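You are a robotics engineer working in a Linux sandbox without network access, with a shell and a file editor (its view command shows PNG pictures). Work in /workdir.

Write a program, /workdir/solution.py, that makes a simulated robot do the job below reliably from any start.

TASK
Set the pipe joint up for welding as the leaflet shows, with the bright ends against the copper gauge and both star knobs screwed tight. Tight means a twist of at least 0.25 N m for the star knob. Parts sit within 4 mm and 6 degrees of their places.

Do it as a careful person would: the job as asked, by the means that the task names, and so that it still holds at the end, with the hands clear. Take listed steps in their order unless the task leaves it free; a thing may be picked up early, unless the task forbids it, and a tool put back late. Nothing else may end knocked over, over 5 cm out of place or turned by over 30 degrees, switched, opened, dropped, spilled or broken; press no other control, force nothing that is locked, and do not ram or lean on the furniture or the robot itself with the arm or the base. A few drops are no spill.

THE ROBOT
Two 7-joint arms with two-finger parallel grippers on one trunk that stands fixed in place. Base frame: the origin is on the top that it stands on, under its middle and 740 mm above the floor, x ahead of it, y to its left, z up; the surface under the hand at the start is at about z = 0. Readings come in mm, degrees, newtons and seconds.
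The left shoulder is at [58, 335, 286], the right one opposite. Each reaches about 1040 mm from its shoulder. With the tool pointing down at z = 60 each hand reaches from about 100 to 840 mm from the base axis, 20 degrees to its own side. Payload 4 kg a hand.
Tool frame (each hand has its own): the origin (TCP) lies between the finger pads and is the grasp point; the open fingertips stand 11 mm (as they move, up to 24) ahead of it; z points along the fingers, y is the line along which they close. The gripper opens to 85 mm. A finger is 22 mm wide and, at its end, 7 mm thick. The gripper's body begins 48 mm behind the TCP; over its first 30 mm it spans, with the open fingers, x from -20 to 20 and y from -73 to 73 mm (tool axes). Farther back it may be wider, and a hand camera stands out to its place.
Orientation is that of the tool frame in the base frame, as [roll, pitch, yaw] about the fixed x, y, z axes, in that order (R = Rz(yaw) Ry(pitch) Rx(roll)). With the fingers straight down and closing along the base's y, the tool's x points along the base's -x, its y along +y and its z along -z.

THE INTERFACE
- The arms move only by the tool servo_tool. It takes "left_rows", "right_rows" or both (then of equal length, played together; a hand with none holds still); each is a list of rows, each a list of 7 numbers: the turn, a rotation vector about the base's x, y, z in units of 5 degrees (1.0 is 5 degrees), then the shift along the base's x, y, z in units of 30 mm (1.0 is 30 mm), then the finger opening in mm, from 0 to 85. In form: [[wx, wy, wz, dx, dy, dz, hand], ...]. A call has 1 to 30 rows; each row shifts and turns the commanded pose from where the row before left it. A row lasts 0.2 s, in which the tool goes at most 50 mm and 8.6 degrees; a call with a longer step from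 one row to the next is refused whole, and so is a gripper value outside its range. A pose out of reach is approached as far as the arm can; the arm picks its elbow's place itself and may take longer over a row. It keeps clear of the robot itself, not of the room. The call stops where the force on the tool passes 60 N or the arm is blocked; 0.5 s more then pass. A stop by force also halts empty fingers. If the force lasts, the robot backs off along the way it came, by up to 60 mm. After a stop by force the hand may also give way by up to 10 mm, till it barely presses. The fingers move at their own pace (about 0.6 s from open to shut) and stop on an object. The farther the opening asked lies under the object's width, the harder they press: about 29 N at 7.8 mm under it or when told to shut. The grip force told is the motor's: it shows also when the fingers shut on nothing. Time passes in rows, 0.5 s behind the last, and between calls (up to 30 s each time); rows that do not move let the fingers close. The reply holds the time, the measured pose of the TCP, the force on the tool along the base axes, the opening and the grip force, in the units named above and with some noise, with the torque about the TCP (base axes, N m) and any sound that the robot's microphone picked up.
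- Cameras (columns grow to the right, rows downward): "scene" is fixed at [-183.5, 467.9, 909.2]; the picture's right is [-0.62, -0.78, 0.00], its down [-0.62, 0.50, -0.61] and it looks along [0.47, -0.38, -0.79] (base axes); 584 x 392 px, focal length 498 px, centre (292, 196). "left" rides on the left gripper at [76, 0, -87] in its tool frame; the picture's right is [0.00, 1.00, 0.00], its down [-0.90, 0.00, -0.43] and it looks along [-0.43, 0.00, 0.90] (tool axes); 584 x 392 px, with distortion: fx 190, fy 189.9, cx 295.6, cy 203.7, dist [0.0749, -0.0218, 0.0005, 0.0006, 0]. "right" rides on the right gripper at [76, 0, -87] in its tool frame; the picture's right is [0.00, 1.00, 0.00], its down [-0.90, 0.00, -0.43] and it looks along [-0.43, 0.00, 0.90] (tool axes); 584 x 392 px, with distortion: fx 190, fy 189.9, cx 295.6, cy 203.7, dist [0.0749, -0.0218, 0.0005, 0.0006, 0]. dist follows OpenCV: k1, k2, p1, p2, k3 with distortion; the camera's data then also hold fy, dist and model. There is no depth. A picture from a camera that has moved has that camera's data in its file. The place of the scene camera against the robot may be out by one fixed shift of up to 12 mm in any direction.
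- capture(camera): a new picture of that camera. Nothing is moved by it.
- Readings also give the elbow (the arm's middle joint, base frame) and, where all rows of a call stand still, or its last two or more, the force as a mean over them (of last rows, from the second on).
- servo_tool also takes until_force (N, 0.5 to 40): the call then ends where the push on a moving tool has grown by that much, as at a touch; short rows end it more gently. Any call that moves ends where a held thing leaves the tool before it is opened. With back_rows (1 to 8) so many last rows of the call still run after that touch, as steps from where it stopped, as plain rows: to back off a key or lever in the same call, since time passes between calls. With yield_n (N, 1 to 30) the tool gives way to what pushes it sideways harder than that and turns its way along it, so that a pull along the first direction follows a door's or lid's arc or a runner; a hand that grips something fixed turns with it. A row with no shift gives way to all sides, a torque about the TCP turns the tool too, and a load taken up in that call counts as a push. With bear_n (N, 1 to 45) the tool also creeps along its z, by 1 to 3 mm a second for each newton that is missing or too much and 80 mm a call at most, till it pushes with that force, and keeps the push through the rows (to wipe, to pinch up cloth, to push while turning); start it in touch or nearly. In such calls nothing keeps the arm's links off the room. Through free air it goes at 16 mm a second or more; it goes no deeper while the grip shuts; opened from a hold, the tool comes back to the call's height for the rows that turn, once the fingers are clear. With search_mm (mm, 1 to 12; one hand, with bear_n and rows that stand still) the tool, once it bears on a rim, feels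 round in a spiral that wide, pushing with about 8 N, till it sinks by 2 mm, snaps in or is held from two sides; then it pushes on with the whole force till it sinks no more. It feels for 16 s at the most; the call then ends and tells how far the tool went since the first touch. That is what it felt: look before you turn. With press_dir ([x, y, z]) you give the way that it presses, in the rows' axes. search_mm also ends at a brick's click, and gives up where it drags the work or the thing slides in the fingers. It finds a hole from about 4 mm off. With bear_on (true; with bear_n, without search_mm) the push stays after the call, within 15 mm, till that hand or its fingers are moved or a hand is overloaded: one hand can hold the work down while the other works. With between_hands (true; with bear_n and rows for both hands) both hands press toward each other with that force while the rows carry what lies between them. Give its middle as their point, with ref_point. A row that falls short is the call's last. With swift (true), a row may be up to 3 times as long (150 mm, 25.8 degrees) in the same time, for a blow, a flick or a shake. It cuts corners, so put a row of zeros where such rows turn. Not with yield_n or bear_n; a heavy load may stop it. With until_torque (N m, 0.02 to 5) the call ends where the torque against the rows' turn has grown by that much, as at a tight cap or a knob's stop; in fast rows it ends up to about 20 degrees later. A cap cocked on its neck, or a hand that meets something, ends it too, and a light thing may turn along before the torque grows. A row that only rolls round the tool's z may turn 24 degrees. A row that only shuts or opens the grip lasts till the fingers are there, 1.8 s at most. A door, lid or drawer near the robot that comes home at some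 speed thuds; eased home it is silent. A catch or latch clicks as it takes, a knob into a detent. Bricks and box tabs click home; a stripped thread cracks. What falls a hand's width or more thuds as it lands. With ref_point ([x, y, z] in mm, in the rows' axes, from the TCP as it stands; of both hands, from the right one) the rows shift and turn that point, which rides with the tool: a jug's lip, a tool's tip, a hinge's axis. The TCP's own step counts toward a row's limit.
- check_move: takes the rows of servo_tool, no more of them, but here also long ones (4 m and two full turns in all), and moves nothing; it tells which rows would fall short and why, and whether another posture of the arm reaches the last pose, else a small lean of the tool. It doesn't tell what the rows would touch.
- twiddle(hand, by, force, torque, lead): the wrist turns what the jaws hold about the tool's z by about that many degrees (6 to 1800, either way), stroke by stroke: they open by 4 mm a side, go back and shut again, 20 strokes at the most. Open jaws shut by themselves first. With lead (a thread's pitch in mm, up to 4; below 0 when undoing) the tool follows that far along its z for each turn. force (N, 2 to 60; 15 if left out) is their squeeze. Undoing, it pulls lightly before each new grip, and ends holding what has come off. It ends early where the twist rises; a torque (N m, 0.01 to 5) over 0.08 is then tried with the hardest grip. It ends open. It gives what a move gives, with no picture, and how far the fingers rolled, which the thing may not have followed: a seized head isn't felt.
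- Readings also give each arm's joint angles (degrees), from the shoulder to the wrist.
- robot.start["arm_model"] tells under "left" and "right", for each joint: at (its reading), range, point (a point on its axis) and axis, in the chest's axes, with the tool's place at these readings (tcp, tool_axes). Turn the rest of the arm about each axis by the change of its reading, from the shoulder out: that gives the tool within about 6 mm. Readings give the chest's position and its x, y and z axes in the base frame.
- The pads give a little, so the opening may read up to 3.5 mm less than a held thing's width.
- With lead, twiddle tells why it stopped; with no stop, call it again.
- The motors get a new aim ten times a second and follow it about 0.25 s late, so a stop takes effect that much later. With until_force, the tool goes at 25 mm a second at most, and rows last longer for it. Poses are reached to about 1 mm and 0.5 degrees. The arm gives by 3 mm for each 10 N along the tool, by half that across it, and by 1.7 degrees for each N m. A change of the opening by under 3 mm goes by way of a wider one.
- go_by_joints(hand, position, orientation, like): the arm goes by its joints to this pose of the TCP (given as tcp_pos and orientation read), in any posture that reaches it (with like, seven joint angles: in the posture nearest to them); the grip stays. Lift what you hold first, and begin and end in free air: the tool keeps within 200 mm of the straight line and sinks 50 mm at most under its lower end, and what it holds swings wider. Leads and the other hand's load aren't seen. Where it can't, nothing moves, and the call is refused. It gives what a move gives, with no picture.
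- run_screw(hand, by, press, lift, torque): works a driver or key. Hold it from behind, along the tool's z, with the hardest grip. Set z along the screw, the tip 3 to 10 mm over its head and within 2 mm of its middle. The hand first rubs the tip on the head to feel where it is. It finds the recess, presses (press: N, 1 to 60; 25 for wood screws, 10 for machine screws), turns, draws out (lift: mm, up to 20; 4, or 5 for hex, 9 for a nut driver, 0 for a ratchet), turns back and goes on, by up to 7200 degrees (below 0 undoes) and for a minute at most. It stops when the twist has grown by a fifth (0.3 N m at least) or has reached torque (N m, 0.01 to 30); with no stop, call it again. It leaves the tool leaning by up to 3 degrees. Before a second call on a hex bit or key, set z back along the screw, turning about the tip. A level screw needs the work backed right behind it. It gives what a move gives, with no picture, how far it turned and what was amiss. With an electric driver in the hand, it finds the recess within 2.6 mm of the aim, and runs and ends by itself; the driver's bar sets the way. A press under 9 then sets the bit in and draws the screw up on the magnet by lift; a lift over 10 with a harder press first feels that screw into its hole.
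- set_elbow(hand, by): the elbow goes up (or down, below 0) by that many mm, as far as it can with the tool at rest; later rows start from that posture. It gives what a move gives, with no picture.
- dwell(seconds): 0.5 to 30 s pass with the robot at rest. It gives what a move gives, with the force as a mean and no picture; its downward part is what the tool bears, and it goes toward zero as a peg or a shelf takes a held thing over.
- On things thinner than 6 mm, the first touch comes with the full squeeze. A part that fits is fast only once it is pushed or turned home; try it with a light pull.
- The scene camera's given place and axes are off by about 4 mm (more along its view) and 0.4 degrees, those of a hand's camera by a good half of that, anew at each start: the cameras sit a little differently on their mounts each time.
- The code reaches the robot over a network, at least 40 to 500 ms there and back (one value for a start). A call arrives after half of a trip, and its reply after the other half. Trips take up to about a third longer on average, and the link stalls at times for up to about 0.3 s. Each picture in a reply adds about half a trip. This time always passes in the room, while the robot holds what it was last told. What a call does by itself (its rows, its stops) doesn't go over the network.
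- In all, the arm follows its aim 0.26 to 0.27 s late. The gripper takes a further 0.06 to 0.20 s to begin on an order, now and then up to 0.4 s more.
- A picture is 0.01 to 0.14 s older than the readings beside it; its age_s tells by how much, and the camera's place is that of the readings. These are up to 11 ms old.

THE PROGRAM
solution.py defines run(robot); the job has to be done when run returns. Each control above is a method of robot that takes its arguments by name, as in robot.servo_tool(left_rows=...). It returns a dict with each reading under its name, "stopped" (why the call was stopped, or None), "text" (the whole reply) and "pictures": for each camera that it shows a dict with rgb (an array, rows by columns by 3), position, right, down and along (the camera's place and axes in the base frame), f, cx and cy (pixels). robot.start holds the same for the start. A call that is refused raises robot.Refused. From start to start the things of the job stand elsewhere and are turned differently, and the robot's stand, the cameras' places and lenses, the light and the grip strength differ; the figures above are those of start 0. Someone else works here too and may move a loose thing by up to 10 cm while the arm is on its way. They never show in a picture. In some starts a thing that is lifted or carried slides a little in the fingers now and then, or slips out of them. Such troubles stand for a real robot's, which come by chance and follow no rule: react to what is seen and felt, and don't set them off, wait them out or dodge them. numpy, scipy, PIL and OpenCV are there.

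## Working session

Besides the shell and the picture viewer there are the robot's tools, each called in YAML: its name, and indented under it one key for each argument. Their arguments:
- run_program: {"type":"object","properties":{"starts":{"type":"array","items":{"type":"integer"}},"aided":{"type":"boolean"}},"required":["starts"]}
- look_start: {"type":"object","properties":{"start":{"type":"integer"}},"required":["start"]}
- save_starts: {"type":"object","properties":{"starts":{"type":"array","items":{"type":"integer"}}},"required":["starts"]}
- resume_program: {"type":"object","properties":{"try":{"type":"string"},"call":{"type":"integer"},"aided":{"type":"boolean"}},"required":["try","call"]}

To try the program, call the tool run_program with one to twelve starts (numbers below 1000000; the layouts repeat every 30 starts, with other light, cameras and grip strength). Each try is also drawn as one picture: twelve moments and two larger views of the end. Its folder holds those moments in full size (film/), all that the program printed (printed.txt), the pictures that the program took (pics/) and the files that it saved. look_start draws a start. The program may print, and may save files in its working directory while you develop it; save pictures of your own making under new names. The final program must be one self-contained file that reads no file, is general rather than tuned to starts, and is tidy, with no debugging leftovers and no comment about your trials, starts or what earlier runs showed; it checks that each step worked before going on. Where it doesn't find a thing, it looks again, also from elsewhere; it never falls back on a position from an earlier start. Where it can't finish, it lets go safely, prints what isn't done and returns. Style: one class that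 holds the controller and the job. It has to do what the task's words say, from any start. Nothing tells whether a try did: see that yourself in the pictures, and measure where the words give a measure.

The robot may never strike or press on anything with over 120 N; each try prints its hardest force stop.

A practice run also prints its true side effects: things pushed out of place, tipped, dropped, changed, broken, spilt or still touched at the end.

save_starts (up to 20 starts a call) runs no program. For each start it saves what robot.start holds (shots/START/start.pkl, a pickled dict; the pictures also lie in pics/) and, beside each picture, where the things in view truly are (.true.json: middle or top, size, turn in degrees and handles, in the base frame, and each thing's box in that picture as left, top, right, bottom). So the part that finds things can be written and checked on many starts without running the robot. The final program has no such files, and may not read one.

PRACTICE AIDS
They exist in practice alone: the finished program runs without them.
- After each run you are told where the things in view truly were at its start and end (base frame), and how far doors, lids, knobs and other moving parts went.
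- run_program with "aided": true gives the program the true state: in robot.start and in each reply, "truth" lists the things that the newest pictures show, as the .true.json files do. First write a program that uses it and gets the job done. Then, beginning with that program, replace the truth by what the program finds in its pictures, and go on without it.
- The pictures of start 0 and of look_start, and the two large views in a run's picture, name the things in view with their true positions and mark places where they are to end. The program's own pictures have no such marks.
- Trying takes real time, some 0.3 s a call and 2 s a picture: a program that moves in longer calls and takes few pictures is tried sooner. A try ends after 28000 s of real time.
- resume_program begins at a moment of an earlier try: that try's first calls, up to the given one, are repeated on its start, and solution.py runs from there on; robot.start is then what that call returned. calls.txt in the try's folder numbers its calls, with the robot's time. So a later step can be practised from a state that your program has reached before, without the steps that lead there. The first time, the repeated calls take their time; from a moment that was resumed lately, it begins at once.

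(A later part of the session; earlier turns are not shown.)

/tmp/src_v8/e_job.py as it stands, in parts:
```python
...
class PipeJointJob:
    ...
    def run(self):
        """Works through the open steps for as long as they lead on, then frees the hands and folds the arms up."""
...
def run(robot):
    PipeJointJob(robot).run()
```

```bash
cd /workdir; for d in runs/032_start*; do echo "== $d"; cat $d/printed.txt; done
```

```text
== runs/032_start69
setback: the left arm was stopped on its way: stopped (left hand): the held thing left the tool; the commanded pose is now the measured one
== runs/032_start70
setback: the vee block has slid in the fingers
== runs/032_start71
setback: the left arm was stopped on its way: stopped (left hand): the held thing left the tool; the commanded pose is now the measured one
setback: the left arm was stopped on its way: stopped (left hand): the held thing left the tool; the commanded pose is now the measured one
setback: the vee block has slid in the fingers
setback: the left hand was stopped as it rose: stopped in row 7 (left hand): the held thing left the tool; the commanded pose is now the measured one
setback: the left arm was stopped on its way: stopped (left hand): the held thing left the tool; the commanded pose is now the measured one
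== runs/032_start72
== runs/032_start73
== runs/032_start74
setback: the stop pin does not go into its place
== runs/032_start75
setback: the vee block has slid in the fingers
setback: the left arm was stopped on its way: stopped (left hand): the held thing left the tool; the commanded pose is now the measured one
== runs/032_start76
== runs/032_start77
setback: the vee block is no longer where it was
== runs/032_start78
setback: the left hand was stopped: stopped in row 10 (left hand): the force on the tool changed by as much as was asked; the commanded pose now lies on the row's line, as far along as the tool got
== runs/032_start79
setback: the vee block is no longer where it was
setback: the fingers did not get round the star knob: stopped in row 8 (left hand): the force on the tool changed by as much as was asked; the commanded pose now lies on the row's line, as far along as the tool got
== runs/032_start80
```

```bash
cd /workdir; cat crop.py; ls runs/032_start80 runs/032_start80/film; ls runs/032_start80/pics | tail -6; cmp solution.py runs/032_start80/solution.py && echo same
```

```text
# crop.py RUN_startS x y z [n] [half]: latest n hand pictures that show a point
import sys,glob,json,cv2,numpy as np
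from types import SimpleNamespace as NS
sys.path.insert(0,'.')
import importlib.util
spec=importlib.util.spec_from_file_location('s','runs/025_start46/solution.py'); s=importlib.util.module_from_spec(spec); spec.loader.exec_module(s)
p=np.array(sys.argv[2:5],float); n=int(sys.argv[5]) if len(sys.argv)>5 else 6; half=float(sys.argv[6]) if len(sys.argv)>6 else 45
out=[]
for f in sorted(glob.glob(f'runs/{sys.argv[1]}/pics/*.png'),key=lambda f:int(f.split('/')[-1].split('_')[0]))[::-1]:
    c=json.load(open(f[:-3]+'json'))
    if 'dist' not in c: continue
    v=NS(pose=s.camera_pose(c),lens=np.array([[c['f'],0,c['cx']],[0,c['fy'],c['cy']],[0,0,1]]),dist=np.array(c['dist']))
    d=(p-v.pose[:3,3])@v.pose[:3,2]; u=s.project(v,p)
    if d<50 or d>330 or not(30<u[0]<554 and 25<u[1]<300): continue
    r=half*c['f']/d; k=130/r
    im=cv2.warpAffine(cv2.imread(f),np.array([[k,0,130-k*u[0]],[0,k,130-k*u[1]]]),(260,260),flags=cv2.INTER_CUBIC)
    cv2.drawMarker(im,(130,130),(0,255,0),cv2.MARKER_CROSS,8); cv2.putText(im,f.split('/')[-1],(3,14),0,.5,(0,255,255)); out.append(im)
    if len(out)==n: break
cv2.imwrite('v/a.png',np.hstack(out))
runs/032_start80:
calls.txt
film
film.png
pics
printed.txt
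solution.py

runs/032_start80/film:
00_0s.png
01_42s.png
02_78s.png
03_153s.png
04_220s.png
05_279s.png
06_386s.png
07_486s.png
08_679s.png
09_984s.png
10_1113s.png
11_1367s.png
508_right.json
508_right.png
520_left.json
520_left.png
521_right.json
521_right.png
same
```

View /workdir/runs/032_start80/film.png

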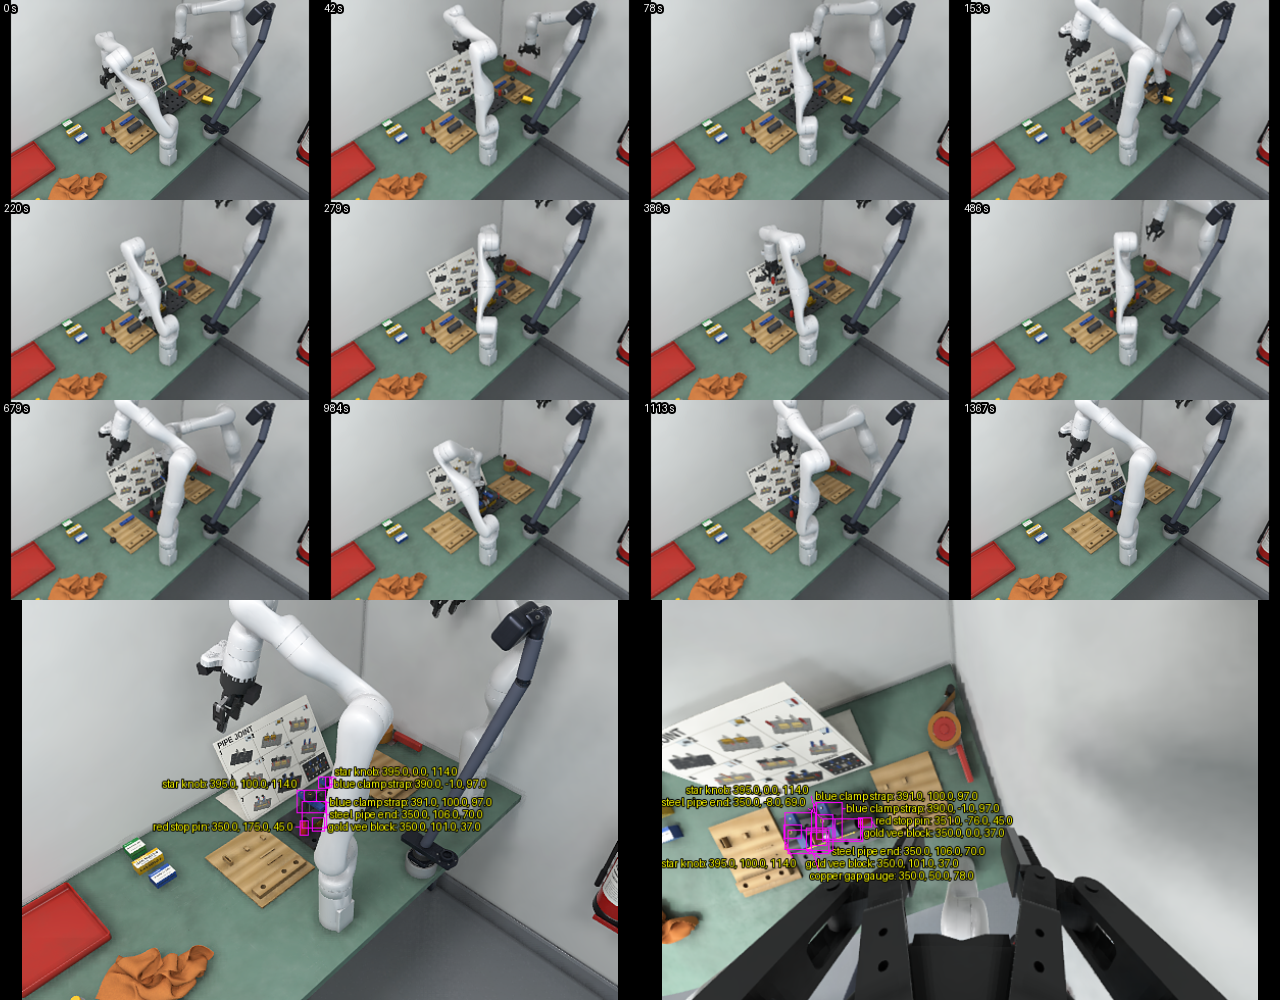

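```bash
cd /workdir && python3 - <<'E'
import subprocess, cv2, numpy as np
G={69:(424,-283),70:(350,-50),71:(250,50),72:(350,-49),73:(350,-49),74:(300,-99),75:(350,51),76:(350,-49),77:(350,50),78:(350,101),79:(350,-49),80:(350,50)}
rows=[]
for s,(x,y) in G.items():
    subprocess.run(['python3','crop.py',f'032_start{s}',str(x),str(y),'75','3','125'],check=True)
    im=cv2.imread('v/a.png'); im=np.pad(im,((0,0),(0,780-im.shape[1]),(0,0)))
    cv2.putText(im,str(s),(3,250),0,.9,(0,0,255),2); rows.append(im)
for k in range(2):
    r=rows[6*k:6*k+6]
    cv2.imwrite(f'v/end{k}.png',np.vstack([np.hstack(r[i:i+2]) for i in (0,2,4)]))
E
```

```text
(no output)
```

View /workdir/v/end0.png

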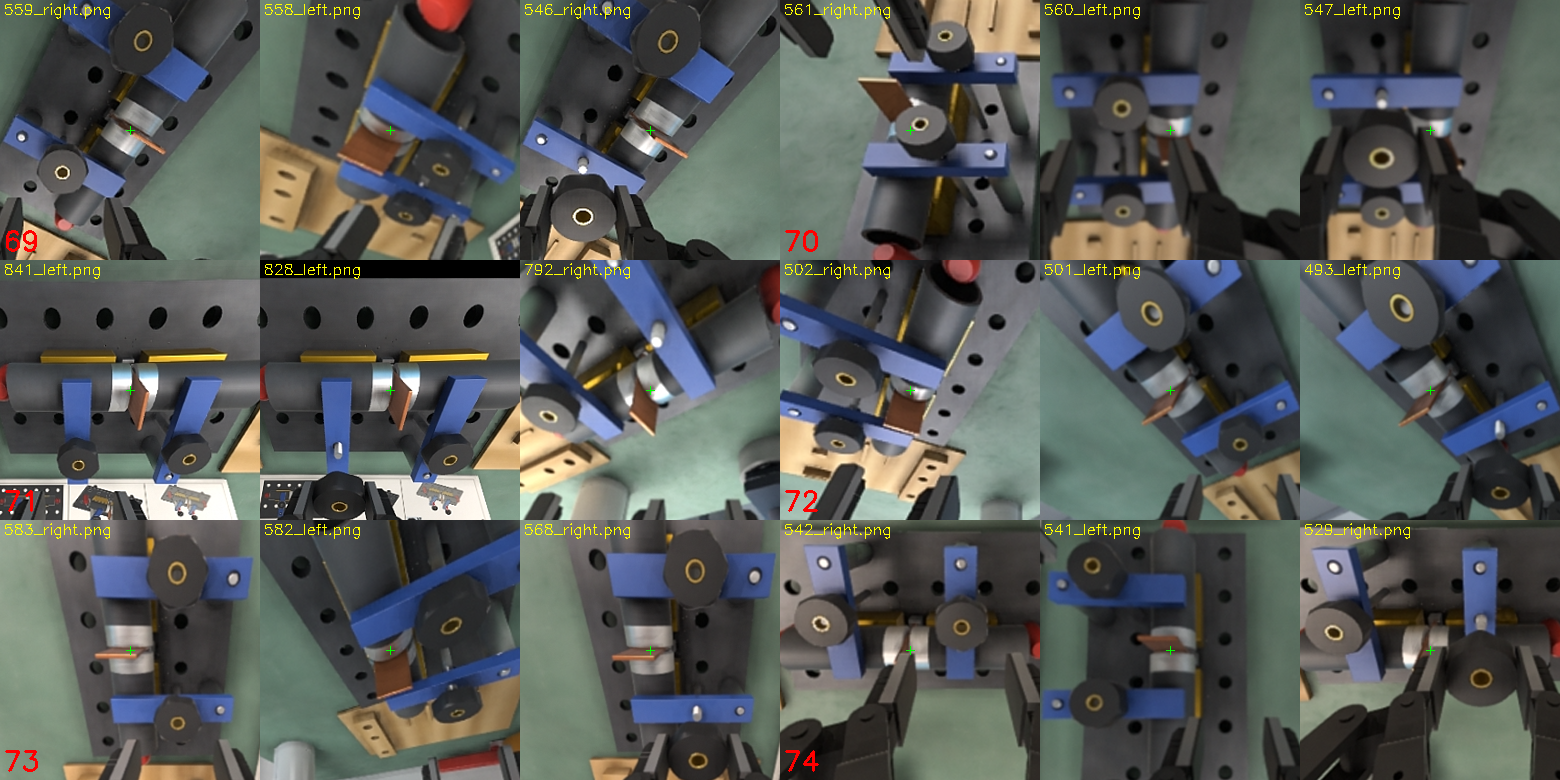

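View /workdir/v/end1.png

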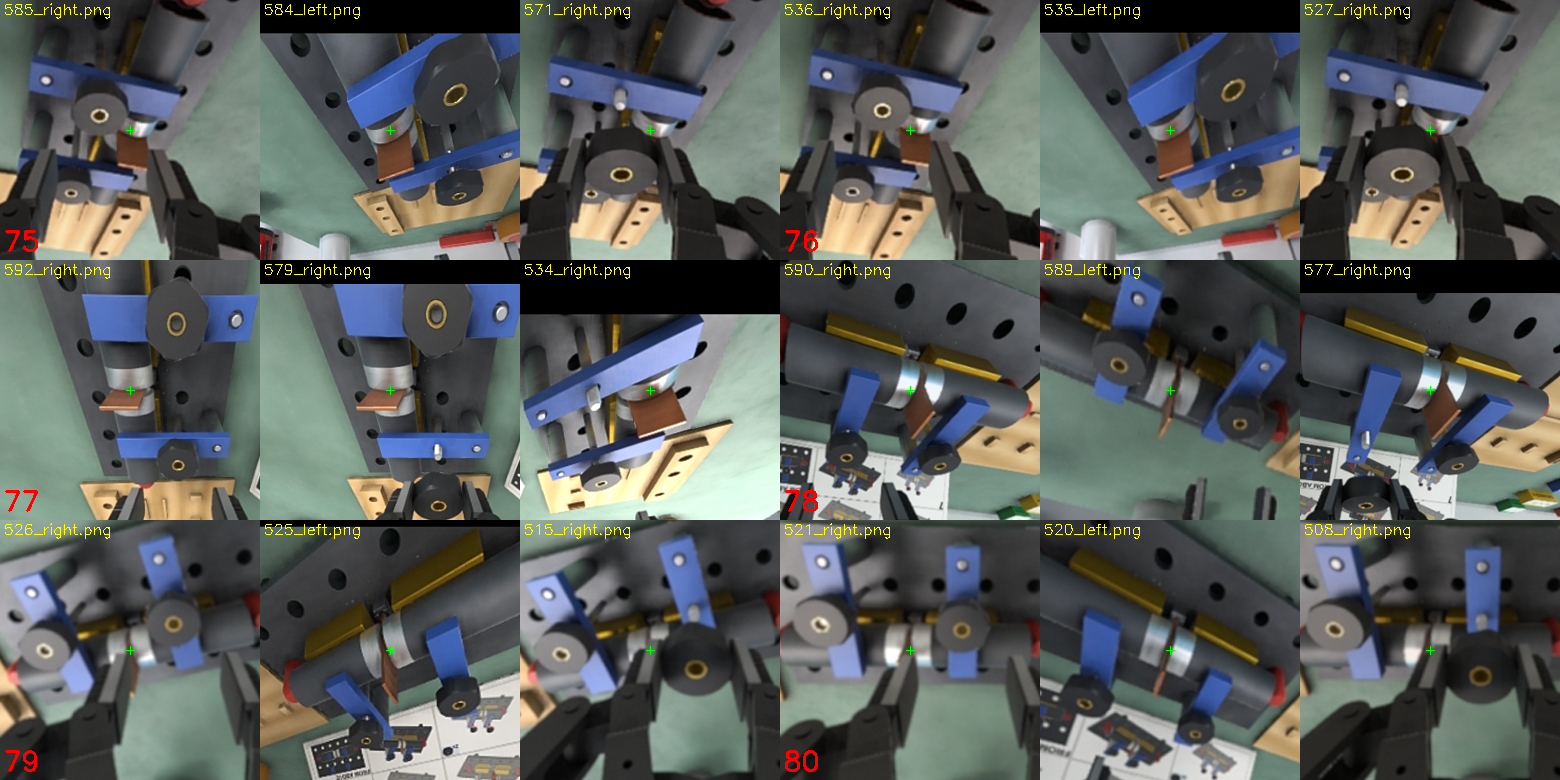

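```bash
cd /workdir && python3 crop.py 032_start70 350 -50 75 9 110 && python3 -c "
import cv2,numpy as np
im=cv2.imread('v/a.png'); cv2.imwrite('v/b.png',im[:,780:])" ; cmp solution.py runs/032_start69/solution.py && echo "same file as the batch"; sed -n 1,25p solution.py; grep -n "#" solution.py | grep -v "# ------"; grep -n "^class \|^import \|^from \|print(" solution.py; cat runs/032_start*/printed.txt | cut -c1-200 | sed 's/; the commanded.*//; s/row [0-9]*/row N/' | sort | uniq -c; grep -c "not done" runs/032_start*/printed.txt | grep -v ":0"
```

```text
same file as the batch
"""Sets a pipe joint up for welding on a fixture plate, in the order of the leaflet.

Lengths are in mm, angles in degrees, poses are 4 x 4 matrices. The plate's frame has its origin
on the plate's top under the gauge slot, x toward the clamp posts and y along the pipes.
"""
import functools
import itertools
import operator
from types import SimpleNamespace

import cv2
import numpy as np
from numpy.linalg import inv, norm
from scipy import ndimage
from scipy.optimize import least_squares
from scipy.sparse.csgraph import dijkstra
from scipy.spatial import ConvexHull
from scipy.spatial.distance import cdist
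from scipy.spatial.transform import Rotation

HANDS = ("left", "right")
SIDE = {"left": 1, "right": -1}
FIRST = operator.itemgetter(0)
DOWN = np.array([0.0, 0.0, -1.0])

480:    # Copper that mirrors the green table looks dark brown; so do shadows and steel on the boards.
1125:            if self.held[OTHER[hand]] and self.held[OTHER[hand]].kind is KNOB:  # small enough to hide behind a finger
6:import functools
7:import itertools
8:import operator
9:from types import SimpleNamespace
11:import cv2
12:import numpy as np
13:from numpy.linalg import inv, norm
14:from scipy import ndimage
15:from scipy.optimize import least_squares
16:from scipy.sparse.csgraph import dijkstra
17:from scipy.spatial import ConvexHull
18:from scipy.spatial.distance import cdist
19:from scipy.spatial.transform import Rotation
914:class PipeJointJob:
1738:            print("setback:", setback)
1758:            print("not done:", step[0])
      1 setback: the fingers did not get round the star knob: stopped in row N (left hand): the force on the tool changed by as much as was asked
      5 setback: the left arm was stopped on its way: stopped (left hand): the held thing left the tool
      1 setback: the left hand was stopped as it rose: stopped in row N (left hand): the held thing left the tool
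      1 setback: the left hand was stopped: stopped in row N (left hand): the force on the tool changed by as much as was asked
      1 setback: the stop pin does not go into its place
      3 setback: the vee block has slid in the fingers
      2 setback: the vee block is no longer where it was
```

View /workdir/v/b.png

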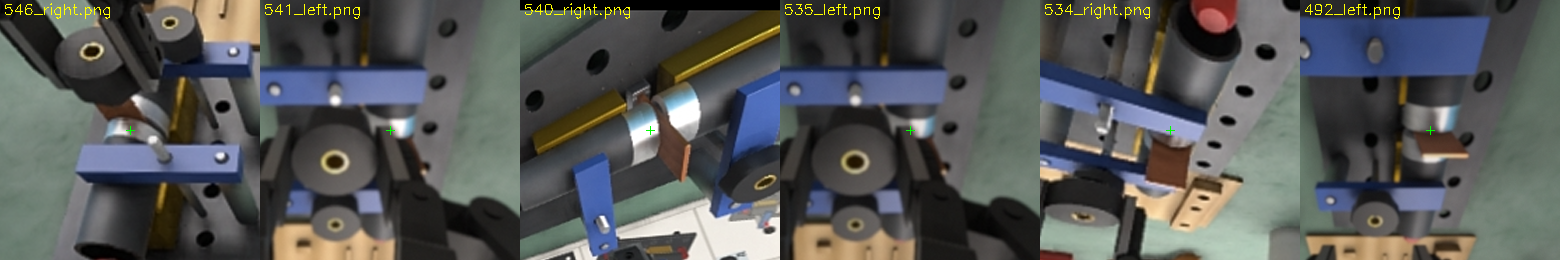

